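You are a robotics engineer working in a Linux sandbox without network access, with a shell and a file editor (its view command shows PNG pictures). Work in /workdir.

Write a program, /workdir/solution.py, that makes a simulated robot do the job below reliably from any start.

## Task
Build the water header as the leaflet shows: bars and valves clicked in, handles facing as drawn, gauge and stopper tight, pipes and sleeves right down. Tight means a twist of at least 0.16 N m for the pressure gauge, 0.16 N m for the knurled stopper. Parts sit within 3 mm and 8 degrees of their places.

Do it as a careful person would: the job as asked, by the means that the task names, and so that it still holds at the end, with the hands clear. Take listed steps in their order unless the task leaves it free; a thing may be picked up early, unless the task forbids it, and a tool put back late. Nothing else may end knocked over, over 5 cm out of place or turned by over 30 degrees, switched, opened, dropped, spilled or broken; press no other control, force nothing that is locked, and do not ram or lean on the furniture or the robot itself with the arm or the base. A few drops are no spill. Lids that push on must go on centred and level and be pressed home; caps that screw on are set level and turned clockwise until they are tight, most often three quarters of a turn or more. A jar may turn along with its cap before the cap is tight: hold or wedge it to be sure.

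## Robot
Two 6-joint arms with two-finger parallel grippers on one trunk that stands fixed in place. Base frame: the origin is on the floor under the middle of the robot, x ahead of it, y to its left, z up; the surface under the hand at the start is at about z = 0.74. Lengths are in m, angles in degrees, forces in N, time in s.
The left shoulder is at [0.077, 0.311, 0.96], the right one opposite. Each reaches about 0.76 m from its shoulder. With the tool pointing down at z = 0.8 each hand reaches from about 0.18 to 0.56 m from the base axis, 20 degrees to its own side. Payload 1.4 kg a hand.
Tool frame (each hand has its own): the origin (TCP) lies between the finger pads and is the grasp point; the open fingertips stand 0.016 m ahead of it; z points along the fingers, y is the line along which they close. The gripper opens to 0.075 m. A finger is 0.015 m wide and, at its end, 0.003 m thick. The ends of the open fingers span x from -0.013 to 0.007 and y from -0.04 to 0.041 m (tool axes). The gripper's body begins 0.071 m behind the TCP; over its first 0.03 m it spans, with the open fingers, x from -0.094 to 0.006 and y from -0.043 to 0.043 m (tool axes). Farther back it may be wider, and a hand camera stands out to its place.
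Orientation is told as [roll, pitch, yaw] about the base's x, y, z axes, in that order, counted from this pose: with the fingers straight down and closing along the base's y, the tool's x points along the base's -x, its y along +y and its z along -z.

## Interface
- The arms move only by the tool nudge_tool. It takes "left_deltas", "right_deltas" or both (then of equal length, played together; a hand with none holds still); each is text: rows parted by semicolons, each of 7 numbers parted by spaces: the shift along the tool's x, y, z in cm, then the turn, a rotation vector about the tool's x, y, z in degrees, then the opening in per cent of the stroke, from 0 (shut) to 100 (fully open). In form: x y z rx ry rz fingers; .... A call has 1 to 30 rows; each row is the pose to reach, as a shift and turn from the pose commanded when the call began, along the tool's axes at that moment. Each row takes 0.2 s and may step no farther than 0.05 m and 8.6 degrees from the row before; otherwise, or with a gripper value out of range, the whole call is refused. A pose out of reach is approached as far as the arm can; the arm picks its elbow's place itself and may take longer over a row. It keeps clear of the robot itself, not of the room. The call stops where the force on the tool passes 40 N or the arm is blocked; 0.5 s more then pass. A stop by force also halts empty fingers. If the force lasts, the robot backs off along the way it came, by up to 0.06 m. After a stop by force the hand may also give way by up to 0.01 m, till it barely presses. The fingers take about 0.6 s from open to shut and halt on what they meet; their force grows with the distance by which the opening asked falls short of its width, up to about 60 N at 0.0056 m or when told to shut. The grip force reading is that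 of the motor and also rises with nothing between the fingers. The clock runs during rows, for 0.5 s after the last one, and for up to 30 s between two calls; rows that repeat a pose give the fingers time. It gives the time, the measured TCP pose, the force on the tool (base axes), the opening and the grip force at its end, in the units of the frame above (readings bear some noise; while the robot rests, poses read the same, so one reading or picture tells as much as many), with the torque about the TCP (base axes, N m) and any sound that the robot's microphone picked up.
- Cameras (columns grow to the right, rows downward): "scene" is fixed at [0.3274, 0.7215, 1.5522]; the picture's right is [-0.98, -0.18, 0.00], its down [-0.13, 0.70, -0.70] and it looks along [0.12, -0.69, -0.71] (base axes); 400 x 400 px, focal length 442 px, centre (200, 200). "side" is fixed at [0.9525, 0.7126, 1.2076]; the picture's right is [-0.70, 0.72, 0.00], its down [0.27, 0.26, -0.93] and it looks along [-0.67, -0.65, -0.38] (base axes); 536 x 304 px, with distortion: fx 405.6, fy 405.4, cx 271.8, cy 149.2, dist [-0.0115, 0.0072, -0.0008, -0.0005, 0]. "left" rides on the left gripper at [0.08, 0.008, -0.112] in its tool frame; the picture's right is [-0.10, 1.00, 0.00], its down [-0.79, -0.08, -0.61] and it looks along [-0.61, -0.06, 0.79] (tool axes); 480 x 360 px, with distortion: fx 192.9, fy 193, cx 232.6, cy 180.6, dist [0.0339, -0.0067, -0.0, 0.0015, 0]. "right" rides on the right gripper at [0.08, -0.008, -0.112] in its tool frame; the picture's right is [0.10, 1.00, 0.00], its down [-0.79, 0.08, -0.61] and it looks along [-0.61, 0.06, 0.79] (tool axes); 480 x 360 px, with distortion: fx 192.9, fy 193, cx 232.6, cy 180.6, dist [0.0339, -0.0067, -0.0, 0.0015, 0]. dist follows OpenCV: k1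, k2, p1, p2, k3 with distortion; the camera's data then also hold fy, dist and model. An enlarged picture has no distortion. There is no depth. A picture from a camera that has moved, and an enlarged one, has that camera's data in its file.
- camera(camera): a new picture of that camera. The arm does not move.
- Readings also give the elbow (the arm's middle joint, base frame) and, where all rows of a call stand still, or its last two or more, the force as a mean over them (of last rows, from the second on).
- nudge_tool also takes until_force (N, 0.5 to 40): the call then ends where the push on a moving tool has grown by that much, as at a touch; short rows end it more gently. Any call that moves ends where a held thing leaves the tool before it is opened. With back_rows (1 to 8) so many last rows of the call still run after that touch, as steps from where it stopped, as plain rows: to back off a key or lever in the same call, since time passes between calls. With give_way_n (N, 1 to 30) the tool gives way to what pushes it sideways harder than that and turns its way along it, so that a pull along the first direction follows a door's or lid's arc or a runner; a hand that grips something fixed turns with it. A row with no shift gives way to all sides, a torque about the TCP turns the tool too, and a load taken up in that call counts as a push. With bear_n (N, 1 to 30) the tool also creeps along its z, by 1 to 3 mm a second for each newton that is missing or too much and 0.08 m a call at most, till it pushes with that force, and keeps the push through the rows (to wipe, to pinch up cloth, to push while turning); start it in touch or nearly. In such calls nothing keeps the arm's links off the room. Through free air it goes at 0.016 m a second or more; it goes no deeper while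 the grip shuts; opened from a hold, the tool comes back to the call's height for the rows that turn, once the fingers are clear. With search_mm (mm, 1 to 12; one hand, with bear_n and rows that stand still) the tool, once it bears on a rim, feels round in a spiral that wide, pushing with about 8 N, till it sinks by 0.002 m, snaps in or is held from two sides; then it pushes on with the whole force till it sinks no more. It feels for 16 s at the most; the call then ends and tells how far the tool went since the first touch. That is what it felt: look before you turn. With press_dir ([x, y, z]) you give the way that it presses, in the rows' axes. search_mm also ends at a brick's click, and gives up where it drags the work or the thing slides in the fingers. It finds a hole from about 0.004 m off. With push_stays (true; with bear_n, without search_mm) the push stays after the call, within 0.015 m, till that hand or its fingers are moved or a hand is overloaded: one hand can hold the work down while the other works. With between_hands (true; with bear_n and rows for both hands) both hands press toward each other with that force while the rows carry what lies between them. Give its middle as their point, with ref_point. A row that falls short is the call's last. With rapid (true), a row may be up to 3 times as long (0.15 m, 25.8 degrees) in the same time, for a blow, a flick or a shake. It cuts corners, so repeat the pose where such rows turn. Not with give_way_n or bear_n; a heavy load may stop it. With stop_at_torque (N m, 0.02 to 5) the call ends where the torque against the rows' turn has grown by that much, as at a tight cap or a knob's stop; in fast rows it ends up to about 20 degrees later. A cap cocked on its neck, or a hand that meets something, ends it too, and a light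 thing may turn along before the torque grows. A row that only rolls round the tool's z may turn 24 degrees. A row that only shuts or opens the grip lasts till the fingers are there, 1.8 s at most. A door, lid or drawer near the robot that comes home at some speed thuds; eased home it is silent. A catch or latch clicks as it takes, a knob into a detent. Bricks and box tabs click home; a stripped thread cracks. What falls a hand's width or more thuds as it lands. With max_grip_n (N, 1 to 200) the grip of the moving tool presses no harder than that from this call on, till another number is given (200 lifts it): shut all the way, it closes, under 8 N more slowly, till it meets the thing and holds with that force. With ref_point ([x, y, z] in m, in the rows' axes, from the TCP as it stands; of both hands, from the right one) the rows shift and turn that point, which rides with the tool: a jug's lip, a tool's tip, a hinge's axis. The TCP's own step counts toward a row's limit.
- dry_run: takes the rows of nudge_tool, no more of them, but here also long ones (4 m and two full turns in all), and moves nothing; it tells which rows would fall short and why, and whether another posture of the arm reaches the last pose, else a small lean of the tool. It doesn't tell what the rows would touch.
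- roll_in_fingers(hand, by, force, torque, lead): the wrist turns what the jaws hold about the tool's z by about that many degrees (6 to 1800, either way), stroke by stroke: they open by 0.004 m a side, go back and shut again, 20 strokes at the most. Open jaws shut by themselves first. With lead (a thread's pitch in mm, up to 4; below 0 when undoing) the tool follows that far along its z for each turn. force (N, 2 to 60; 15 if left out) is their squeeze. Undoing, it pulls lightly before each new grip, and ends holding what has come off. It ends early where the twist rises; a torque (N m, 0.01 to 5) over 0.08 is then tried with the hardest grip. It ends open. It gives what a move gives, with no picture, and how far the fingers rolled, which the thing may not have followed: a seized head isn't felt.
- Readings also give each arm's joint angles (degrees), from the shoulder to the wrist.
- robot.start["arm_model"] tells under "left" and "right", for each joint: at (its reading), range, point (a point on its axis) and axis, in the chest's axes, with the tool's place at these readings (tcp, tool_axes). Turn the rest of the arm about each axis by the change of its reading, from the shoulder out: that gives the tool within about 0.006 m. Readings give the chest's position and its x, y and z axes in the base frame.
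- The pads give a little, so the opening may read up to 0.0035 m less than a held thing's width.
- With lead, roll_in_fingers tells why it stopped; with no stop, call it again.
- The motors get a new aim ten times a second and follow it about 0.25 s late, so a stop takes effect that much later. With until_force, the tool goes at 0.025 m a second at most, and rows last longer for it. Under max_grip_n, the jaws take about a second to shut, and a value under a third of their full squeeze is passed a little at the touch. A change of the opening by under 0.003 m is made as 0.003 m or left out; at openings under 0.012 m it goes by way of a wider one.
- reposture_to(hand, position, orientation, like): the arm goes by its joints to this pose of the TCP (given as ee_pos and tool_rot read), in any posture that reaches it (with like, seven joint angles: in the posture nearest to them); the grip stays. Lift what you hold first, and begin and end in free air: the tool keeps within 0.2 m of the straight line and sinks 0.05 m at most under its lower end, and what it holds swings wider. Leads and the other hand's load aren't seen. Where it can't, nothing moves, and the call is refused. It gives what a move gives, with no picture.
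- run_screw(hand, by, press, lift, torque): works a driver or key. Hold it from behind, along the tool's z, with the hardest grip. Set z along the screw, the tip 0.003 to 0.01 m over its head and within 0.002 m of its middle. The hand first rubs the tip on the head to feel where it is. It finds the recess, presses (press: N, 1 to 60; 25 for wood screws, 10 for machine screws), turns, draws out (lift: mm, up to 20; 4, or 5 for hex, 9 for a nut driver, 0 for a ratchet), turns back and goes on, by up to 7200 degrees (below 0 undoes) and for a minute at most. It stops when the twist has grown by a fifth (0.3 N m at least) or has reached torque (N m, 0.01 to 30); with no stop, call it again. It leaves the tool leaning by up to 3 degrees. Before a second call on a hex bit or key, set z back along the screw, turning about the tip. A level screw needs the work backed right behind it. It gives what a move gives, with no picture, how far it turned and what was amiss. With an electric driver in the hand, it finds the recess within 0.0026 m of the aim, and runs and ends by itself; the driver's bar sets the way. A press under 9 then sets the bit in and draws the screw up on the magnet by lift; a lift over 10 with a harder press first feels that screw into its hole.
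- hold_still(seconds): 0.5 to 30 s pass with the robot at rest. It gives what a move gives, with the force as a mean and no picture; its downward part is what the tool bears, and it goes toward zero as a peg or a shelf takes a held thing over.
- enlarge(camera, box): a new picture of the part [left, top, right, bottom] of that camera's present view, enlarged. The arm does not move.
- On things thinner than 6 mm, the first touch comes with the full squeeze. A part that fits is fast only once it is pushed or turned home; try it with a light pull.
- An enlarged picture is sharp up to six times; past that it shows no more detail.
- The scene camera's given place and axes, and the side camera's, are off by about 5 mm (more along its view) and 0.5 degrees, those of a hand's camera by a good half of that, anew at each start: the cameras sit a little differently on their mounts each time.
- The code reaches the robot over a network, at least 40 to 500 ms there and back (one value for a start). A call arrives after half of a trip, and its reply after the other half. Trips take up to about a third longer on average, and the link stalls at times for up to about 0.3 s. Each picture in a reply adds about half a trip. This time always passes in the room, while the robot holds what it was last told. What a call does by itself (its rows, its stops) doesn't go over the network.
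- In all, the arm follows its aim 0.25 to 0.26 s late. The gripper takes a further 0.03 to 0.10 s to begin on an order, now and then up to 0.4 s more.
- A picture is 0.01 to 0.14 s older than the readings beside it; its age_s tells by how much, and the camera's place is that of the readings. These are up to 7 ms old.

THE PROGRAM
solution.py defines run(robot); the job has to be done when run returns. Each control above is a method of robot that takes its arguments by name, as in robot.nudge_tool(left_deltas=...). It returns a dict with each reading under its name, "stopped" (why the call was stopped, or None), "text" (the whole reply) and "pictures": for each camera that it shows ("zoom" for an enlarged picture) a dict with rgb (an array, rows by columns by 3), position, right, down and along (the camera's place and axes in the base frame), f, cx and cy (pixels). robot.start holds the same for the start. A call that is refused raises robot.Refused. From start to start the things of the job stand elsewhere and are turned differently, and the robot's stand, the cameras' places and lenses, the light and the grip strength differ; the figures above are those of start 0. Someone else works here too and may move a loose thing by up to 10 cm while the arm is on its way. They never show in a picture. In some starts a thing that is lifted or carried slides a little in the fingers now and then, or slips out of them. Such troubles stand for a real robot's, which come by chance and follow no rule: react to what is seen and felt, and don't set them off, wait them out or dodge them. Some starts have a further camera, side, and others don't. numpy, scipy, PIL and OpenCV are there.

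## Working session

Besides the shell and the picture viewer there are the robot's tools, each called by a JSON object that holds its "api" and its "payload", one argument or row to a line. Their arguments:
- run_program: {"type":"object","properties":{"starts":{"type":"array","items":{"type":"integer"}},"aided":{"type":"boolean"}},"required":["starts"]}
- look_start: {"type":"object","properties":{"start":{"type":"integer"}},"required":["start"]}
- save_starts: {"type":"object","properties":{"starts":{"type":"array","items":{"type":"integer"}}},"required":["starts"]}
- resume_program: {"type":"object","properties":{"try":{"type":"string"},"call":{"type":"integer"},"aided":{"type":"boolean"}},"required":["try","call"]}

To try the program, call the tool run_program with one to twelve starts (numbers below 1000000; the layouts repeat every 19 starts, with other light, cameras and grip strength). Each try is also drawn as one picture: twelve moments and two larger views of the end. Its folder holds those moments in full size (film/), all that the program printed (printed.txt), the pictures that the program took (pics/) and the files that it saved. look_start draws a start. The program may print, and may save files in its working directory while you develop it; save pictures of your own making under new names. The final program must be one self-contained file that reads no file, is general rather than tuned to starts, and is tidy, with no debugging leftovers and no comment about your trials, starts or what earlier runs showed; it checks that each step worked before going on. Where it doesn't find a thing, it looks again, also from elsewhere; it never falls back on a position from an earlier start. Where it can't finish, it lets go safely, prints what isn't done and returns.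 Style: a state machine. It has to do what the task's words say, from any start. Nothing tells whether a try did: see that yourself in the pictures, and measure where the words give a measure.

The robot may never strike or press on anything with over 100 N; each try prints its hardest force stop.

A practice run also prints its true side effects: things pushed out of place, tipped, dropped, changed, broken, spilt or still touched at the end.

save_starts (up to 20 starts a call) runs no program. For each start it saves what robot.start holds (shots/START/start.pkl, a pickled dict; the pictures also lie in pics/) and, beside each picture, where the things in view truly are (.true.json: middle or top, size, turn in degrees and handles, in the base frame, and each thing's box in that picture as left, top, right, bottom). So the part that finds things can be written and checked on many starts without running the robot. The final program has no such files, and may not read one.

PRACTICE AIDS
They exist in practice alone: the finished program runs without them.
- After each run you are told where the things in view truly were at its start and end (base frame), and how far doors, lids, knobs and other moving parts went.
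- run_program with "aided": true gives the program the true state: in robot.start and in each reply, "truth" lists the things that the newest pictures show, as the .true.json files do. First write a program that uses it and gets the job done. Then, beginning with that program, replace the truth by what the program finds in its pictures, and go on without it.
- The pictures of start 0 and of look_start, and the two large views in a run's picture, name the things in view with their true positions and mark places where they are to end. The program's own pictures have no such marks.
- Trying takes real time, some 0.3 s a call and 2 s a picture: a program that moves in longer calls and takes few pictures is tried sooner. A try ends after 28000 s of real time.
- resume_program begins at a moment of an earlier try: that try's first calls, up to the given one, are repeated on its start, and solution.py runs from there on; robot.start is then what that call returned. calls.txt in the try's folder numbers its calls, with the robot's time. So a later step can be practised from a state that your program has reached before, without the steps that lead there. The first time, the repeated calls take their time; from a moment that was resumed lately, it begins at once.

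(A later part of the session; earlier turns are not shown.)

```bash
cd /workdir; cat src/70_job.py; cat exp/r2.py; cat debug.py
```

```text
# ---------------------------------------------------------------- the job

State = Enum("State", "CALIBRATE SURVEY CHOOSE INSPECT PICK SET_DOWN ENTER FASTEN CHECK RECOVER REVIEW FINISH DONE")

# Poses of the left hand (x, y, z, azimuth, tilt) from which its camera sees all of its side; the right hand mirrors them.
SURVEY = np.array([(0.40, 0.10, 1.00, -15, 10), (0.27, 0.13, 1.00, -25, 2), (0.52, 0.12, 0.98, -20, 25),
                   (0.42, 0.30, 1.00, 0, 10), (0.40, 0.42, 0.97, -60, 25), (0.27, 0.36, 1.00, 0, 2),
                   (0.42, 0.17, 0.97, 50, 25), (0.43, 0.44, 1.00, 8, 10), (0.54, 0.36, 0.98, 5, 25)])


class Job(Hands):
    """The state machine: each state is a method that gives the next state."""

    MOST_SETBACKS, MOST_FAILURES = 30, 8

    def __init__(self, robot):
        super().__init__(robot)
        self.state, self.seats, self.seat, self.move, self.suspect = State.CALIBRATE, [], None, None, None
        self.shunned, self.doubted, self.surveys, self.setbacks, self.reviewed = [], [], 0, 0, False

    def step(self):
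        try:
            self.state = getattr(self, "on_" + self.state.name.lower())()
        except (Setback, self.robot.Refused) as setback:
            print("setback:", setback)
            self.note_failure()
            self.state = State.RECOVER if self.setbacks < self.MOST_SETBACKS else State.FINISH

    def note_failure(self):
        """Counts a failure against the seat, and shuns the pose of the hand at which it came about."""
        self.setbacks += 1
        if self.seat and self.state is not State.RECOVER:
            self.seat.failures += 1
        if self.state in (State.PICK, State.SET_DOWN, State.ENTER, State.FASTEN):
            frame = self.move.start if self.state is State.PICK else self.move.end
            self.shunned.append((self.move.arm, frame @ self.move.grip))

    @property
    def loose(self):
        seated = [seat.part for seat in self.seats]
        return [body for body in self.things if body.name in KINDS and body not in seated]

    @staticmethod
    def doubtful(part):
        """Whether a small part needs a closer look, as it is lying or showed poorly."""
        return part.shape.size < 0.05 and not part.inspected and (part.frame[2, 2] < 0.9 or part.quality < 0.2)

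    def visit(self, arm, stop):
        """Takes a picture from a pose of the survey, if the hand can get there."""
        x, y, z, azimuth, tilt = stop
        side = np.sign(SHOULDER[arm.hand][1])
        frame = leaning(np.array([x, side * y, z]), side * azimuth * DEG, tilt * DEG)
        if slack(arm.model.joints(frame)) < DEG or clearances(arm, frame[None], arm.opening, self.obstacles(arm))[0] < 0.02:
            return []
        self.travel(arm, frame)
        return [self.snap(arm)]

    def plan(self, seat):
        """The cheapest first move for a seat; None if no part can be brought there."""
        if seat.part:
            return Planner(self, seat.part, self.shunned).regrip(seat)
        moves = []
        for part in sorted(self.loose, key=lambda part: (part.frame[2, 2] < 0.9, -part.quality)):
            if part.name == seat.name and not any(move.cost < 5 for move in moves):
                moves += filter(None, [Planner(self, part, self.shunned).move(seat)])
        return min(moves, key=lambda move: move.cost, default=None)

    def vacate(self, seat):
        """Forgets the part in a seat, with all that it carried."""
        for other in self.seats:
            if seat in other.chain:
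                other.vacate()

    # ---- the states

    def on_calibrate(self):
        """Finds where the cameras sit on the hands, the colour of the light, and the board."""
        firsts = []
        for arm in self.arms:
            views = self.visit(arm, SURVEY[5]) + self.visit(arm, SURVEY[1]) + self.visit(arm, SURVEY[0])
            self.learn_tint(arm, views)
            fingers = []
            for opening in (0.035, STROKE):
                self.grip(arm, opening)
                fingers.append(self.snap(arm, [130, 100, 340, 258]))
            self.calibrate_camera(arm, fingers)
            firsts.append(views[-1])
            self.park(arm)
        self.find_board(firsts)
        self.seats = leaflet(self.board)
        return State.SURVEY

    def on_survey(self):
        """Charts all loose things anew; a part that has gone missing may be in the seat that was tried."""
        stops = SURVEY + bool(self.surveys) * RNG.uniform(-1, 1, SURVEY.shape) * [0.03, 0.04, 0.02, 15, 2]
        self.surveys, tours = self.surveys + 1, []
        self.park_both()
        for arm in self.arms:
            arm.model.forget(0.15)
            self.grip(arm, STROKE)
            tours.append([view for stop in stops for view in self.visit(arm, stop)])
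            self.park(arm)
        views = [view for pair in zip_longest(*tours) for view in pair if view]
        loose = self.loose
        self.things = [body for body in self.things if body not in loose and body.name not in ("tray", "leaflet")]
        self.review(views[:14], 2)
        self.find_furniture(views)
        self.review(views, 2)
        self.find_parts(views + self.views, self.region())
        for seat in self.seats:
            if seat.tried and seat.ready and not seat.part and self.missing([seat.name]):
                seat.part, seat.tried = Body(seat.name, KINDS[seat.name].shape, seat.home, doubt(1, 1, 1, 1)), False
                self.things.append(seat.part)
                self.doubted.append(seat)
        return State.CHOOSE

    def on_choose(self):
        """Chooses the next seat in the leaflet's order, a part for it, and the part's first move."""
        self.doubted = [seat for seat in self.doubted if seat.part]
        if self.doubted:
            self.seat = self.doubted.pop(0)
            return State.CHECK
        waiting = [seat for seat in self.seats if not seat.done and seat.ready and seat.failures < self.MOST_FAILURES]
        if not waiting:
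            return State.FINISH if self.reviewed else State.REVIEW
        waiting = [seat for seat in waiting if seat.stage == waiting[0].stage]
        strays = [part for part in self.loose if part.shape.size < 0.05
                  and within(carry(inverse(self.board.frame), part.middle), BOARD_SPAN)]
        options = chain(((None, Planner(self, part, self.shunned).move(None)) for part in strays),
                        ((seat, self.plan(seat)) for seat in waiting))
        self.seat, self.move = next((option for option in options if option[1]), (None, None))
        parts = [self.move.part] if self.move else [part for part in self.loose if part.name == waiting[0].name]
        self.suspect = next(filter(self.doubtful, parts), None)
        if self.suspect:
            return State.INSPECT
        if self.move:
            return State.PICK
        self.seat = waiting[0]
        self.seat.failures += 2
        return State.CHECK if self.seat.part else State.SURVEY

    def on_inspect(self):
        self.inspect(self.suspect)
        return State.CHOOSE

    def on_pick(self):
        move, seat = self.move, self.seat
        self.park(self.other(move.arm))
        self.views, self.clicks, self.reviewed = [], 0, False
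        self.approach(move)
        self.clasp(move, KINDS[move.part.name].squeeze)
        if seat and seat.part:
            self.post_watcher(move, seat)
            return State.FASTEN
        self.lift(move)
        return State.ENTER if move.stand is None else State.SET_DOWN

    def on_set_down(self):
        self.set_down(self.move)
        return State.CHOOSE

    def on_enter(self):
        self.enter(self.move, self.seat)
        self.seat.part = self.move.part
        self.seat.part.inspected = True
        return State.FASTEN

    def on_fasten(self):
        fasten = {THREAD: self.screw_home, SLIDE: self.slide_on}.get(self.seat.fitting, self.press_home)
        fasten(self.move, self.seat)
        self.release(self.move)
        return State.CHECK

    def on_check(self):
        """Sees how a part sits; if something was heard to pop out, the bar under it is pressed again."""
        seat, self.move, clicks, self.clicks = self.seat, None, self.clicks, 0
        seat.fast |= clicks > 0 and bool(seat.fitting.pushes)
        if clicks < 0:
            seat.chain[0].fast = seat.chain[0].done = False
        if not self.examine(seat):
            self.vacate(seat)
            raise Setback("the %s isn't in its seat" % seat.name)
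        seat.judge()
        return State.CHOOSE

    def on_recover(self):
        """Empties the hands: a part that is in its seat stays there, any other is put on the bench."""
        move, seat = self.move, self.seat
        seated = bool(move and seat and seat.part)
        if move and move.arm.held:
            self.command(move.arm, [move.arm.sent] * 3)
            with suppress(Setback):
                self.check_hold(move)
        if move and move.arm.held and not seated:
            with suppress(Setback):
                self.park(self.other(move.arm))
            move = Planner(self, move.part, []).retreat(move)
            self.travel(move.arm, shifted(move.end, LIFT * Z) @ move.arm.grasp)
            self.lower(move, move.end)
        elif move and (move.arm.held or seated):
            self.release(move)
        self.move = None
        if seated:
            return State.CHECK
        return State.SURVEY if self.seats else State.CALIBRATE

    def on_review(self):
        """Looks the whole header over; the seats that seem amiss are then checked one by one."""
        self.reviewed, self.seat = True, None
        taken = [seat for seat in self.seats if seat.done]
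        parts, middle = [seat.part for seat in taken], carry(self.board.frame, 0.09 * Z)
        self.park_both()
        for arm in self.arms:
            self.post(arm, middle, parts, [self.other(arm).eye], (0.25, 0.36))
        for seat in taken:
            seat.part.loosen(0.4, 0.7, 0.5, 1.5 * (seat.fitting is not CLIP))
            self.allow_play(seat, 0.7)
        self.fit([self.zoom(arm, [middle] + [part.middle for part in parts]) for arm in self.arms], 2)
        self.doubted = [seat for seat in taken if not seat.sound or (seat.part.seen > 0.05 and seat.part.support < 0.3)]
        return State.CHOOSE

    def on_finish(self):
        """Lets go of anything still held where it rests, takes the hands away, and tells what isn't done."""
        for arm in self.arms:
            with suppress(Setback, self.robot.Refused):
                if arm.held:
                    self.glide(arm, shifted(arm.frame, (BENCH_Z - arm.held.middle[2]) * Z), step=5 * MM, until_force=12)
                    self.release(self.move)
                self.park(arm)
        undone = [seat.name for seat in self.seats if not (seat.done and seat.fast)] if self.seats else ["everything"]
        print("not done: " + ", ".join(undone) if undone else "the header is built")
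        return State.DONE


def run(robot):
    job = Job(robot)
    while job.state is not State.DONE:
        job.step()
DBG.stop=lambda j: j.setbacks>=6 or time.time()-DBG.t0>4500
# ---- development only
import pickle, time, os, traceback
np.set_printoptions(precision=2,suppress=True,linewidth=200)
class DBG: calls=0; t0=time.time(); fits=0; simt=0; pics=True; truth=None; file=None
def log(*a):
    if DBG.file is None: DBG.file=open('log.txt','a')
    print('[%d %.0fs r%.0f]'%(DBG.calls,DBG.simt,time.time()-DBG.t0),*a,file=DBG.file,flush=True)
def fmt(d): return '%s mm %s deg'%((d[:3]/MM).round(1),(d[3:]/DEG).round(1))
def desc(T):
    z=T[:3,2]; return 'at %s az %.0f tilt %.0f'%((T[:3,3]/MM).round(1),np.arctan2(z[1],z[0])/DEG,np.arccos(np.clip(-z[2],-1,1))/DEG)
class Proxy:
    def __init__(s,r): s.r=r; s.start=r.start; s.Refused=r.Refused; DBG.truth=r.start.get('truth'); s.last=r.start
    def __getattr__(s,n):
        f=getattr(s.r,n)
        def g(**k):
            DBG.calls+=1
            r=f(**k); DBG.simt=r.get('time_s',DBG.simt)
            if 'truth' in r: DBG.truth=r['truth']
            if n not in('camera','enlarge'):
                s.last=r; h=k.get('hand') or ('left' if 'left_deltas' in k else 'right')
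                extra=[l for l in r['text'].split('\n') if l and not l.startswith(('left_','right_','chest','time_s','truth','stops so far')) and 'joints allow' not in l]
                o={a:b for a,b in k.items() if 'deltas' not in a and a not in('position','orientation','hand','like')}
                if set(o)-{'max_grip_n'} or (extra and n!='reposture_to') or DBG.verbose: log('   call',n,h,o,'F',r[h+'_ft_force'],'w',r[h+'_gripper_width'],'|',' / '.join(extra)[:500])
            return r
        return g
DBG.verbose=False
def overlay(view,outline,k=1,text=''):
    im=cv2.resize(np.clip(view.rgb[...,::-1],0,255).astype('u1'),None,fx=k,fy=k,interpolation=cv2.INTER_CUBIC)
    for p,s in zip((outline.pixels+.5)*k-.5,getattr(outline,'share',np.ones(len(outline.points)))):
        cv2.circle(im,(int(p[0]*16),int(p[1]*16)),10,(0,255,0) if s>.4 else (255,0,255),-1,cv2.LINE_AA,4)
    cv2.putText(im,text,(3,12),0,.42,(255,255,0)); return im
_fit=Cell.fit
def _dfit(self,views,*a,**k):
    T=[x.frame for x in self.arms]; t=time.time(); f=_fit(self,views,*a,**k); out=[]
    for i,(view,o) in enumerate(zip(views,f.outlines)):
        if DBG.pics:
            os.makedirs('fit',exist_ok=True); cv2.imwrite('fit/%04d_%d.jpg'%(DBG.calls,i),overlay(view,o,1,''))
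        out.append('%.2f/%d'%((o.share*o.length).sum()/(o.length.sum()+1e-9),len(o.points)))
    if DBG.fitlog: log('   fit',*[x.hand[0]+' '+fmt(difference(x.frame,t0))+(' held %.2f'%x.held.support if x.held else '') for x,t0 in zip(self.arms,T) if x.palm in f.slots],'sup',*out,'%.1fs'%(time.time()-t))
    return f
Cell.fit=_dfit
def _named():
    out={}
    for n,v in list(globals().items()):
        if isinstance(v,(Shape,type,Fitting)) and not n.startswith('_'): out[n]=v
        elif isinstance(v,dict) and n.isupper(): out.update({(n,k):x for k,x in v.items() if isinstance(x,Shape) and not isinstance(k,Shape)})
        elif isinstance(v,list) and n.isupper(): out.update({(n,k):x for k,x in enumerate(v) if isinstance(x,Shape)})
    out.update({('State',s.name):s for s in State})
    return out
def checkpoint(obj,name):
    ids={id(v):k for k,v in _named().items()}
    class P(pickle.Pickler):
        def reducer_override(s,o):
            if isinstance(o,View): return View.__new__,(View,),{k:v for k,v in o.__dict__.items() if k not in('rgb','blurred','hidden') or (o in obj.views and k!='blurred')}|{'blurred':{}}
            return NotImplemented
        def persistent_id(s,o): return 'robot' if isinstance(o,Proxy) else ids.get(id(o))
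    os.makedirs('ck',exist_ok=True)
    P(open('ck/%04d_%s.pkl'%(DBG.calls,name),'wb')).dump((obj,DBG.calls))
def restore(f,robot=None):
    names=_named()
    class U(pickle.Unpickler):
        def persistent_load(s,k): return robot if k=='robot' else names[k]
    obj,DBG.calls=U(open(f,'rb')).load(); return obj
_strive=Cell.strive
def _dstrive(self,arm,aims,**k):
    q=arm.q; lag=arm.lag.copy(); dr=arm.droop(q); import sys; who=sys._getframe(1).f_code.co_name; _strive(self,arm,aims,**k)
    with open('trace.pkl','ab') as f: pickle.dump(dict(n=DBG.calls,who=who,hand=arm.hand,aims=np.array(aims),q0=q,q1=arm.q,lag=lag,stick=arm.sticking.copy(),droop=dr,F=arm.force,T=arm.torque,stop=self.stopped,held=arm.held and arm.held.name,text=[l for l in self.text.split('\n') if l and not l.startswith(('left_','right_','chest','truth','stops so far'))]),f)
Cell.strive=_dstrive
_tap=Cell.tap
def _dtap(self,arm,step):
    q=arm.q; _tap(self,arm,step)
    if DBG.taps: log('     tap',step/DEG,'got',(arm.q-q)/DEG)
Cell.tap=_dtap
DBG.taps=False; DBG.fitlog=False; DBG.stop=None; DBG.resume=None; DBG.hook=None
def where(b): return '%s(%s t%.0f)'%(b.name,' '.join('%.0f'%x for x in b.middle/MM),angle_between(b.frame[:3,2],Z)/DEG)
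def rel(seat,part):
    d=difference(inverse(seat.sunk(0))@part.frame,inverse(seat.sunk(0))@seat.target(part,0))
    return 'xy %.1f %.1f depth %.1f rot %.1f %.1f %.1f'%(d[0]/MM,d[1]/MM,-d[2]/MM,*d[3:]/DEG)
def wrap_(cls,name,after):
    f=getattr(cls,name)
    def g(self,*a,**k):
        r=f(self,*a,**k); after(self,r,*a,**k); return r
    setattr(cls,name,g)
_track=Hands.track
def _dtrack(self,arms,part,*rest):
    F=part.frame; G=part.holder is not None and [a for a in self.arms if a.held][0].grasp
    try: return _track(self,arms,part,*rest)
    finally:
        a=[a for a in self.arms if a.held is part]
        if len(arms)==1 or not getattr(self,'seat',None): log('  track',part.name,'sup %.2f seen %.0f'%(part.support,part.seen/MM),('in hand '+fmt(difference(inverse(a[0].grasp),inverse(self.move.grip)))) if a else fmt(difference(part.frame,F)))
        else:
            land=''
            if a and self.seat.depth(part)<-.002: e=a[0].miss(inverse(a[0].grasp),self.seat.target(part,0),True)[0]; land='land %.2f %.2f'%(-e[0]/MM,-e[1]/MM)
            log('  watch sup %.2f/%.2f'%(part.support,self.seat.carrier.support),rel(self.seat,part),land)
Hands.track=_dtrack
wrap_(Hands,'lane',lambda s,r,m,f:log('  lane',(r[0]/MM).round(0),'open %.0f'%(r[1]/MM)))
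wrap_(Hands,'close_in',lambda s,r,m,f:log('  close_in',r,fmt(difference(m.arm.frame,m.part.frame@m.grip))))
wrap_(Hands,'right_up',lambda s,r,a,seat:seat.fitting is BARB and log('  right_up',r,(seat.overhang/MM)[:2]))
wrap_(Job,'on_review',lambda s,r:log('  review',' '.join('%s:%.1f/%.1f/%.2f'%(x.name[-5:],x.depth(x.part)/MM,norm(x.overhang)/MM,x.part.support) for x in s.seats if x.part),'DOUBT',[x.name for x in s.doubted]))
wrap_(Cell,'calibrate_camera',lambda s,r,a,v:log('  mount',a.hand,fmt(difference(inverse(CAMERA[a.hand])@a.camera,pose()))))
wrap_(Hands,'clasp',lambda s,r,m,q:log('  clasp width %.1f want %.1f'%(m.arm.width/MM,m.width/MM)))
wrap_(Hands,'approach',lambda s,r,m:log('  approach off',fmt(difference(m.arm.frame,m.part.frame@m.grip)),'part moved',fmt(difference(m.part.frame,m.start))))
wrap_(Cell,'shove',lambda s,r,a,f,F,*x:log('  shove',F,'stop',s.stopped))
wrap_(Cell,'swing',lambda s,r,a,x:log('  swing %.1f'%(x/DEG),'F',a.force))
wrap_(Chart,'find_parts',lambda s,r,*a:log('  parts',' '.join(where(b)+'%.0f'%(100*b.quality) for b in s.loose),'MISSING',s.missing()))
wrap_(Hands,'stroke',lambda s,r,m,seat,a,b,q:log('  stroke %.0f deg grip %.0f twist %.2f'%((a-b)/DEG,q,r)))
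wrap_(Hands,'examine',lambda s,r,seat:log('  examine',r,seat.name,'sup %.2f seen %.0f'%(seat.part.support,seat.part.seen/MM),rel(seat,seat.part),'filled',seat.filled,'over',(seat.overhang/MM)[:2]))
_nf=Job.note_failure
def _dnf(self):
    import sys; log('*** SETBACK',sys.exc_info()[1]); _nf(self)
Job.note_failure=_dnf
_step=Job.step
def _dstep(self):
    s=self.state
    if s.name in('SURVEY','CHOOSE','ENTER','FASTEN','CHECK','RECOVER','INSPECT','REVIEW','SET_DOWN'): checkpoint(self,s.name)
    if s.name=='PICK':
        m=self.move; log('PICK',where(m.part),m.arm.hand,'cost %.1f w%.0f'%(m.cost,m.width/MM),desc(m.start@m.grip),'->',desc(m.end@m.grip),'seat' if m.stand is None else 'bench')
    elif s.name=='INSPECT': log('INSPECT',where(self.suspect),'q %.2f'%self.suspect.quality)
    else: log(s.name)
    _step(self)
Job.step=_dstep
def run(robot):
    robot=Proxy(robot)
    job=restore(DBG.resume,robot) if DBG.resume else Job(robot)
    try:
        if DBG.hook and DBG.hook(job): return
        while job.state is not State.DONE and not (DBG.stop and DBG.stop(job)): job.step()
        checkpoint(job,'END')
    except Exception: log(traceback.format_exc()); raise
    finally: log('END done',[s.name for s in job.seats if s.done].__len__(),'of 19')
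```

```bash
cd /workdir; cat src/10_solids.py src/35_finder.py
```

```text
# ---------------------------------------------------------------- solids

BENCH, WOOD, BRASS, COPPER, RED, BLUE, DARK, PALE, STEEL, PAPER, SHADE, ANY = range(12)


class Solid:
    """A convex block of up to eight faces, or a cylinder along its own z."""

    def __init__(self, material, frame, half, radius=0.0, bore=0.0, corners=None, crisp=1.0):
        self.material, self.frame, self.half = material, frame, half
        self.radius, self.bore, self.crisp = radius, bore, crisp
        self.planes = np.tile([0, 0, 1, -9.0], (8, 1))
        if corners is None:
            self.planes[:2] = [[0, 0, 1, -half[2]], [0, 0, -1, -half[2]]]
            self.reach = np.hypot(radius, half[2])
            self.edges = self.rims()
            corners = np.vstack([radius * circle(12) + half[2] * end for end in (Z, -Z)])
        else:
            self.hull = ConvexHull(corners)
            first = np.unique(self.hull.equations.round(4) + 0.0, axis=0, return_index=True)[1]
            self.planes[:len(first)] = self.hull.equations[first]
            self.reach = norm(corners).max()
            self.edges = self.creases()
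        self.corners = carry(frame, corners)

    def rims(self):
        """Rows of point, direction and the two faces' normals, one for each mm of edge."""
        rows = []
        for radius in filter(None, (self.radius, self.bore)):
            out = circle(int(2 * np.pi * radius / MM))
            for end in (Z, -Z):
                cap = np.broadcast_to(end, out.shape)
                wall = out if radius == self.radius else cap
                rows.append(np.c_[radius * out + self.half[2] * end, np.cross(Z, out), cap, wall])
        return np.vstack(rows)

    def creases(self):
        hull, rows = self.hull, [np.zeros((0, 12))]
        for face, others in enumerate(hull.neighbors):
            for other in others[others > face] if self.crisp else ():
                one, two = hull.equations[[face, other], :3]
                a, b = hull.points[np.intersect1d(hull.simplices[face], hull.simplices[other])]
                count = int(norm(b - a) / MM)
                if one @ two < 0.99 and count > 2:
                    points = np.linspace(a, b, count + 1)[1:-1]
                    rows.append(np.c_[points, np.tile(np.r_[unit(b - a), one, two], (count - 1, 1))])
        return np.vstack(rows)

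    def skin(self, step):
        """Points spread over the surface, in the shape's frame."""
        if self.radius:
            ring = circle(max(6, int(2 * np.pi * self.radius / step))) * self.radius
            levels = np.linspace(-1, 1, 2 + int(2 * self.half[2] / step)) * self.half[2]
            points = [ring + z * Z for z in levels] + [ring[::2] / 2 + z * Z for z in levels[[0, -1]]]
        else:
            points = [self.hull.points]
            for a, b, c in self.hull.points[self.hull.simplices]:
                n = 1 + int(1.3 * max(norm(b - a), norm(c - a), norm(c - b)) / step)
                i, j = np.triu_indices(n + 1)
                points.append(a + np.outer(i / n, b - a) + np.outer(1 - j / n, c - a))
        points = np.vstack(points)
        return carry(self.frame, points[np.unique((1.3 * points / step).round(), axis=0, return_index=True)[1]])


def circle(count):
    angles = np.arange(count) * 2 * np.pi / count
    return np.c_[np.cos(angles), np.sin(angles), 0 * angles]


def block(material, corners, crisp=1.0):
    """The convex hull of corners given in mm."""
    corners = np.array(corners, float) * MM
    low, high = corners.min(0), corners.max(0)
    middle = (low + high) / 2
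    return Solid(material, pose(middle), (high - low) / 2, corners=corners - middle, crisp=crisp)


def box(material, xs, ys, zs, crisp=1.0):
    return block(material, [(x, y, z) for x in xs for y in ys for z in zs], crisp)


def nut(material, flats, zs, y=0.0, spin=0.0, crisp=1.0):
    ring = circle(6) @ turn(spin * DEG * Z).T * flats / np.sqrt(3)
    return block(material, np.vstack([ring + [0, y, z] for z in zs]), crisp)


def rod(material, radius, span, axis=Z, at=(0, 0, 0), bore=0.0, crisp=1.0):
    frame = pose((np.array(at) + axis * np.mean(span)) * MM, turn_onto(Z, axis))
    half = np.array([radius, radius, abs(span[1] - span[0]) / 2]) * MM
    return Solid(material, frame, half, radius * MM, bore * MM, crisp=crisp)


class Shape:
    """Solids joined rigidly."""

    FIELDS = ("material", "frame", "half", "radius", "bore", "crisp", "planes", "reach")

    def __init__(self, solids):
        self.solids = solids
        for name in self.FIELDS:
            setattr(self, name, np.array([getattr(s, name) for s in solids]))
        centres = self.frame[:, :3, 3]
        spans = (abs(self.frame[:, :3, :3]) @ self.half[..., None])[..., 0]
        self.low, self.high = (centres - spans).min(0), (centres + spans).max(0)
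        self.middle, self.size = (self.low + self.high) / 2, norm(self.high - self.low) / 2
        self.centroid = np.average(centres, 0, self.half.prod(1))
        self.round = bool(self.radius.all())
        self.reversible = self.round and len(solids) == 1
        self.flat = (self.high - self.low)[0] > 0.06
        self.skins = {}

    def skin(self, step):
        if step not in self.skins:
            self.skins[step] = np.vstack([s.skin(step) for s in self.solids])
        return self.skins[step]

    @cached_property
    def swatches(self):
        """Points on the surface with their normals, materials and signs; rare materials get more than their share."""
        scene, ways, rows = Scene([Body("", self, pose())]), unit(RNG.normal(size=(24, 3))), []
        for way in np.vstack([ways, -ways]):
            eye = self.middle + way
            rays = unit(RNG.uniform(self.low, self.high, (150, 3)) - eye)
            depth, solid, material, normal = scene.cast(eye, rays)
            rows.append(np.c_[eye + depth[:, None] * rays, normal, material, 1 + 0 * depth][solid >= 0])
        rows = np.vstack(rows)
        if self.flat:
            rows = np.vstack([self.margin(), rows[np.isin(rows[:, 6], (RED, BLUE))]])
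        chosen = [RNG.permutation(np.nonzero(rows[:, 6] == m)[0]) for m in np.unique(rows[:, 6])]
        counts = np.sqrt([len(c) for c in chosen])
        total = 260 if self.flat else 130
        rows = rows[np.concatenate([c[:int(1 + total * n / counts.sum())] for c, n in zip(chosen, counts)])]
        return rows[:, :3], rows[:, 3:6], rows[:, 6].astype(int), rows[:, 7].astype(np.int8)

    def margin(self):
        """Swatches just inside the upper face of the first solid, and with the other sign just outside it."""
        solid, ring = self.solids[0], circle(600)[:, :2]
        plane = solid.hull.equations[solid.hull.equations[:, 2].argmax()]
        corners = solid.corners[abs(solid.hull.points @ plane[:3] + plane[3]) < 1e-6]
        _, spans, axes = np.linalg.svd(corners - corners.mean(0))
        signs = np.resize([1, -1], len(ring))
        halves = spans[:2] / 2 - (signs * RNG.uniform(3 * MM, 20 * MM, len(ring)))[:, None]
        points = corners.mean(0) + ring / abs(ring).max(1)[:, None] * halves @ axes[:2]
        return np.c_[points, np.tile(np.r_[plane[:3], solid.material], (len(ring), 1)), signs]

    @cached_property
    def postures(self):
        """Turns in which the shape may be found, leaving aside a turn about the vertical."""
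        if self.high[1] > 0.05:
            return turn(np.outer(np.arange(4) * np.pi / 2, Y))
        lying = turn(np.pi / 2 * Y) @ turn(np.outer(np.arange(8) * np.pi / 4, Z))
        return np.concatenate([lying, [np.eye(3)] * 7, [turn(np.pi * Y)]])

    @cached_property
    def hull(self):
        points = self.skin(max(4 * MM, self.size / 12))
        return points[ConvexHull(points).vertices]


class Body:
    """A shape at a pose; cov tells how well that pose is known (None: exactly)."""

    def __init__(self, name, shape, frame, cov=None, holder=None):
        self.name, self.shape, self.frame, self.cov, self.holder = name, shape, frame, cov, holder
        self.support = self.seen = self.quality = self.merit = 0.0
        self.inspected = False

    @property
    def middle(self):
        return carry(self.frame, self.shape.middle)

    def corners(self):
        """For each solid, points whose hull it is."""
        return [carry(self.frame, solid.corners) for solid in self.shape.solids]

    def surround(self, margin):
        """Points that enclose the body with a margin."""
        return carry(self.frame, np.array(list(product(*zip(self.shape.low - margin, self.shape.high + margin)))))

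    def loosen(self, *spreads):
        if self.cov is not None:
            self.cov = self.cov + doubt(*spreads)

    def rock(self, pivot, angle):
        """Allows for a lean by so many degrees about a pivot."""
        ways = np.c_[np.cross([X, Y], self.middle - pivot), [X, Y]] * angle * DEG
        self.cov = self.cov + ways.T @ ways

    def put(self, frame):
        """Gives the body a new pose; its covariance turns with it."""
        if self.cov is not None:
            self.cov = turned_doubt(self.cov, frame[:3, :3] @ self.frame[:3, :3].T)
        self.frame = frame


class Scene:
    """The solids of several bodies in the base frame, for rays and distances."""

    def __init__(self, bodies):
        self.bodies = bodies
        for name in Shape.FIELDS:
            setattr(self, name, np.concatenate([getattr(b.shape, name) for b in bodies]))
        self.solids = [s for b in bodies for s in b.shape.solids]
        self.owner = np.concatenate([[i] * len(b.shape.solids) for i, b in enumerate(bodies)])
        self.frame = np.array([b.frame for b in bodies])[self.owner] @ self.frame
        self.axes, self.centre = self.frame[:, :3, :3], self.frame[:, :3, 3]

    def cast(self, eye, rays):
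        """Depth, solid, material and normal of what unit rays from one eye meet first."""
        towards = self.centre - eye
        slack = (towards ** 2).sum(1) - self.reach ** 2
        ray, solid = np.nonzero(rays @ towards.T > np.where(slack > 0, np.sqrt(abs(slack)), -9))
        start = np.einsum("mi,mij->mj", -towards, self.axes)
        height = (np.einsum("mki,mi->mk", self.planes[..., :3], start) + self.planes[..., 3])[solid]
        start, way = start[solid], np.einsum("ni,nij->nj", rays[ray], self.axes[solid])
        normals = self.planes[solid, :, :3]
        rate = np.einsum("nki,ni->nk", normals, way) + 1e-12
        times = -height / rate
        entries = np.where(rate < 0, times, -9)
        enter, leave = entries.max(1), np.where(rate > 0, times, 9).min(1)
        normal = normals[np.arange(len(ray)), entries.argmax(1)]
        radius = np.where(self.radius[solid] > 0, self.radius[solid], 99)
        a = (way[:, :2] ** 2).sum(1) + 1e-12
        b = (way[:, :2] * start[:, :2]).sum(1)
        square = b * b - a * ((start[:, :2] ** 2).sum(1) - radius ** 2)
        root = np.sqrt(abs(square))
        on_wall = (-b - root) / a > enter
        enter = np.where(on_wall, (-b - root) / a, enter)
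        met = (square > 0) & (enter > 0) & (enter < np.minimum(leave, (root - b) / a))
        inside = norm((start + enter[:, None] * way)[:, :2]) < self.bore[solid]
        enter = np.where(inside, (np.sqrt(abs(square - a * (radius ** 2 - self.bore[solid] ** 2))) - b) / a, enter)
        outward = unit((start + enter[:, None] * way) * [1, 1, 0])
        normal = np.where(on_wall[:, None], outward, np.where(inside[:, None], -outward, normal))
        hits = np.nonzero(met & (enter < leave))[0]
        hits = hits[np.argsort(-enter[hits])]
        out = np.full(len(rays), 9.0), np.full(len(rays), -1), np.full(len(rays), ANY), np.zeros_like(rays)
        normal = np.einsum("nij,nj->ni", self.axes[solid[hits]], normal[hits])
        for target, value in zip(out, (enter[hits], solid[hits], self.material[solid[hits]], normal)):
            target[ray[hits]] = value
        return out

    def distance(self, points, limit=0.03):
        """How far each point is from the nearest solid, up to a limit."""
        flat = points.reshape(-1, 3).astype(np.float32)
        out = np.full(len(flat), limit, np.float32)
        spans = (abs(self.axes) @ self.half[..., None])[..., 0] + limit
        lows, highs = self.centre - spans, self.centre + spans
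        near = (lows < flat.max(0)).all(1) & (highs > flat.min(0)).all(1)
        columns = np.ascontiguousarray(flat.T)
        for owner in np.unique(self.owner[near]):
            group = np.nonzero(near & (self.owner == owner))[0]
            close = inside_box(columns, lows[group].min(0), highs[group].max(0))
            nearby = columns[:, close]
            for i in group if len(close) else ():
                chosen = close[inside_box(nearby, lows[i], highs[i])]
                if len(chosen):
                    local = self.axes[i].T @ (flat[chosen] - self.centre[i]).T
                    gap = (self.planes[i, :, :3] @ local + self.planes[i, :, 3:]).max(0)
                    if self.radius[i]:
                        gap = np.maximum(gap, np.hypot(local[0], local[1]) - self.radius[i])
                    out[chosen] = np.minimum(out[chosen], gap)
        return out.reshape(points.shape[:-1])


def inside_box(columns, low, high):
    low, high = low.astype(np.float32)[:, None], high.astype(np.float32)[:, None]
    return np.nonzero(((columns > low) & (columns < high)).all(0))[0]


# ---------------------------------------------------------------- finding things

TELLING = np.array([0, 1, 1, 1.3, 2, 2, 0.7, 2, 0.3, 1, 0.6, 1])


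def within(points, region):
    return ((points[..., :2] > region[0]) & (points[..., :2] < region[1])).all(-1)


class Finder:
    """Searches views for the pose at which a shape covers the most of its own colours and the least of the bench."""

    def __init__(self, views):
        self.views = views
        ground = LIKENESS[:, [BENCH, WOOD]].max(1, keepdims=True)
        table = np.clip(1.3 * LIKENESS - 0.7 * ground - 0.3, -1, 1)
        table[:, ANY] = -0.7 * ground[:, 0]
        table = np.clip(100 * table, -100, 100).astype(np.int8)
        self.votes = []
        for view in views:
            votes = table[view.likeness(cv2.GaussianBlur(view.rgb, (0, 0), 0.6))].astype(np.int16)
            wooden = (votes[..., ANY] < -50) * ~view.hidden * np.float32(1)
            red, blue, bright = np.moveaxis(colour_features(view.rgb) - view.tint.astype(np.float32), -1, 0)
            around = cv2.blur(bright * wooden, (35, 35)) / (cv2.blur(wooden, (35, 35)) + 1e-3)
            votes[..., WOOD] = np.clip(600 * (bright - around), -100, 100) * wooden
            votes[..., PAPER] = np.clip(500 * (blue - red - 0.22), -100, 100)
            votes = cv2.GaussianBlur(votes, (0, 0), 0.7).astype(np.int8)
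            votes[view.hidden] = votes[[0, -1]] = votes[:, [0, -1]] = 0
            self.votes.append(votes)

    def explain(self, body):
        """A known body takes the votes of the pixels that it accounts for."""
        solids = [points for points, kind in zip(body.corners(), body.shape.material) if kind not in (WOOD, SHADE)]
        for view, votes in zip(self.views, self.votes):
            margin = int(1.5 + 1.5 * MM * view.f / norm(body.middle - view.eye))
            votes[view.mask(solids, margin) & (votes[..., ANY] > -55)] = 0

    def score(self, frames, swatches):
        """For each frame, the weighted votes for some swatches, and the weight of all that vote at all."""
        points, normals, materials, signs = swatches
        total, weight = np.zeros((2, len(frames)))
        middle, size = carry(frames, points.mean(0)), np.ptp(points, axis=0).max()
        world = carry(frames, points).astype(np.float32)
        for view, votes in zip(self.views, self.votes):
            pixels, depth = view.project(middle)
            some = np.nonzero(view.holds(pixels, -0.5 * size * view.f / depth[:, None]) & (depth > 0.03))[0]
            local = (world[some] - view.eye.astype(np.float32)) @ view.frame[:3, :3].astype(np.float32)
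            scale = np.float32(view.f) / np.maximum(local[..., 2], 1e-3)
            column, row = (np.clip(local[..., i] * scale + np.float32(view.centre[i] + 0.5), 0, view.size[i] - 1)
                           .astype(np.int32) for i in (0, 1))
            facing = np.einsum("ni,nij->nj", unit(view.eye - middle[some]), frames[some, :3, :3]) @ normals.T > 0.1
            cast = votes[row, column, np.where(facing, materials, ANY)] * signs
            share = np.minimum(view.f / depth[some] / 600, 1.3) ** 2 / 100
            total[some] += share * cast.mean(-1)
            weight[some] += share * abs(cast).mean(-1)
        return total, weight

    def cover(self, body, others):
        """The votes of the pixels in which a body would show among others, and the number of those pixels."""
        scene, total, area = Scene(others + [body]), 0.0, 1.0
        for view, votes in zip(self.views, self.votes):
            if view.sight(body) > 100:
                pixels = np.clip(view.project(carry(body.frame, body.shape.hull))[0], 0, view.size - 1).astype(int)
                low, high = pixels.min(0), pixels.max(0) + 1
                stride = 1 + int(np.sqrt((high - low).prod() / 900))
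                pixels = np.mgrid[low[0]:high[0]:stride, low[1]:high[1]:stride].reshape(2, -1).T
                _, solid, material, _ = scene.cast(view.eye, view.rays(pixels))
                weights = TELLING[material] * stride ** 2 * (solid >= len(scene.solids) - len(body.shape.solids))
                total += weights @ votes[pixels[:, 1], pixels[:, 0], material] / 100
                area += weights @ view.shows(pixels)
        return total, area

    def places(self, shape, region):
        """Clusters of points over the bench that most views show in a shape's main colour, the plainest first."""
        material, points = shape.swatches[2][self.main_swatches(shape)[0]], [np.zeros((0, 3))]
        for view, votes in zip(self.views, self.votes):
            pixels = np.argwhere(votes[..., material] > 40)[:, ::-1]
            if len(pixels):
                rays = view.rays(RNG.choice(pixels, 5000) + RNG.uniform(-0.5, 0.5, (5000, 2)))
                heights = BENCH_Z + RNG.uniform(0.002, 0.04 + min(2 * shape.size, 0.05), len(rays))
                points.append(view.eye + rays * ((heights - view.eye[2]) / np.minimum(rays[:, 2], -0.01))[:, None])
        points = np.vstack(points)
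        points = points[within(points, region)]
        total, weight = self.score(pose(points), (0 * Z[None], Z[None], np.array([material]), 1))
        order = np.argsort(-total / (weight + 0.7))
        points, merits = points[order], (total / (weight + 0.7))[order]
        while len(points) and merits[0] > 0.15:
            near = norm((points - points[0])[:, :2]) < 0.012 + 0.5 * shape.size
            yield points[near & (merits > 0.6 * merits[0])]
            points, merits = points[~near], merits[~near]

    @staticmethod
    def main_swatches(shape):
        materials = shape.swatches[2]
        return np.nonzero(materials == np.bincount(materials, TELLING[materials]).argmax())[0]

    def scatter(self, shape, ground, seeds):
        """Random frames in which a shape rests on the ground and has a swatch of its main colour over a seed."""
        count = int(20000 * shape.size)
        own = shape.swatches[0][RNG.choice(self.main_swatches(shape), count)]
        axes = turn(np.outer(RNG.uniform(-np.pi, np.pi, count), Z)) @ RNG.choice(shape.postures, count)
        return ground.rested(shape, pose(RNG.choice(seeds, count) - (axes @ own[..., None])[..., 0], axes))

    @staticmethod
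    def grid(region):
        """Level frames all over a region of the bench that are turned no more than a little."""
        steps = [np.arange(low, high, 14 * MM) for low, high in region.T] + [[BENCH_Z], np.arange(-27, 28, 6) * DEG]
        rows = np.stack(np.meshgrid(*steps), -1).reshape(-1, 4)
        return pose(rows[:, :3], turn(np.outer(rows[:, 3], Z)))

    def climb(self, shape, ground, frames, schedule):
        """Improves frames by random steps, and thins them out on the way; the best come first."""
        def merit(tries):
            total = self.score(tries, shape.swatches)[0]
            return total if shape.flat else total - abs(total) * ground.fault(shape, tries)

        half = (shape.high - shape.low) / 2
        spread = np.r_[0.004 + 0.12 * half, np.clip(0.007 / np.sqrt(half @ half - half ** 2), 0, 0.25)]
        spread[2:5] *= not shape.flat
        merits = merit(frames)
        for keep, size in schedule:
            frames = self.distinct(shape, frames[np.argsort(-merits)], keep)
            twists = RNG.normal(size=(len(frames), 30, 6)) * spread * size * RNG.uniform(0.3, 1.6, (30, 1))
            twists *= RNG.random(twists.shape) < 0.6
            twists[:, 0] = 0
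            tries = frames[:, None] @ twist_about(twists, shape.middle)
            merits = merit(tries.reshape(-1, 4, 4)).reshape(len(frames), -1)
            frames, merits = tries[np.arange(len(frames)), merits.argmax(1)], merits.max(1)
        return frames[np.argsort(-merits)]

    def hunt_flat(self, shape, region):
        """Likely frames of a flat shape in a region, the best first."""
        frames = self.climb(shape, None, self.grid(region), ((70, 0.6), (30, 0.5), (14, 0.3), (9, 0.2), (7, 0.1)))
        return frames[within(carry(frames, shape.middle), region)]

    def hunt(self, shape, ground, seeds):
        """Likely frames of a part that has its main colour at some seeds."""
        frames = self.climb(shape, ground, self.scatter(shape, ground, seeds), ((16, 1), (10, 1), (6, 0.7), (4, 0.5)))
        frames = np.concatenate([frames, self.variants(shape, ground, frames[0])])
        frames = self.climb(shape, ground, frames, ((16, 0.8), (12, 0.6), (8, 0.5), (5, 0.3), (4, 0.15)))
        frames = self.distinct(shape, frames, 3)
        if shape.round:
            upright = ground.rested(shape, pose(carry(frames[:1], shape.middle)))
            frames = self.distinct(shape, np.concatenate([upright, frames]), 4)
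        return frames

    @staticmethod
    def variants(shape, ground, frame):
        """Other ways in which a shape might lie at the place of a frame."""
        longest = np.argmax(shape.high - shape.low)
        spins = frame[:3, :3] @ turn(np.outer(np.arange(4) * np.pi / 2, np.eye(3)[longest]))
        axes = [spins, turn(np.pi * Z) @ spins]
        if longest != 1:
            axes.append(turn(np.outer(np.arange(8) * np.pi / 4, Z)))
        axes = np.concatenate(axes)
        frames = pose(carry(frame, shape.centroid) - axes @ shape.centroid, axes)
        return np.concatenate([frames, ground.rested(shape, frames)])

    @staticmethod
    def distinct(shape, frames, count):
        """The first frames that differ clearly from those before them."""
        marks = carry(frames, shape.middle)
        axes = frames[:, :3, 2:3] if shape.round else frames[:, :3, :3]
        left, chosen = np.arange(len(frames)), []
        while len(left) and len(chosen) < count:
            chosen.append(left[0])
            agree = (axes[left] * axes[left[0]]).sum(1)
            alike = (abs(agree) if shape.reversible else agree).min(1) > 0.85
            left = left[(norm(marks[left] - marks[left[0]]) > 0.004 + 0.3 * min(shape.size, 0.06)) | ~alike]
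        return frames[chosen]


class Ground:
    """Maps of the heights on which a thing may rest: the least and the most that they can be."""

    CELL = 2 * MM

    def __init__(self, bodies):
        self.level, self.high = np.full((2, 600, 900), BENCH_Z, np.float32)
        for body in bodies:
            if body.shape.material[0] == WOOD:
                for corners, material in zip(body.corners(), body.shape.material):
                    outline, top = cv2.convexHull(self.cells(corners)[:, ::-1].copy()), corners[:, 2].max()
                    if material == SHADE:
                        cv2.fillConvexPoly(self.level, outline, top - HOLE_DEPTH)
                    else:
                        for heights in (self.high, self.level)[:1 + (material == WOOD)]:
                            cv2.fillConvexPoly(heights, outline, top)
        self.low, self.high = cv2.erode(self.level, np.ones((5, 5))), cv2.dilate(self.high, np.ones((3, 3)))

    def cells(self, points):
        return np.clip((points[..., :2] + [0, 0.9]) / self.CELL + 0.5, 0, [599, 899]).astype(np.int32)

    def gaps(self, shape, frames, *maps):
        """How far a shape is above each of some maps, at each frame."""
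        points = carry(frames, np.vstack([shape.swatches[0][::2], shape.hull]))
        rows, columns = np.moveaxis(self.cells(points), -1, 0)
        return [(points[..., 2] - heights[rows, columns]).min(-1) for heights in maps]

    def fault(self, shape, frames):
        """How much a shape floats or is sunk; 1 is too much to be believed."""
        low, high = self.gaps(shape, frames, self.low, self.high)
        return (np.maximum(high - MM, 0) + np.maximum(-low - MM, 0)) / (16 * MM)

    def rested(self, shape, frames):
        """The same frames, raised or lowered until a shape touches the ground."""
        return shifted(frames, np.multiply.outer(-self.gaps(shape, frames, self.low)[0], Z))
```

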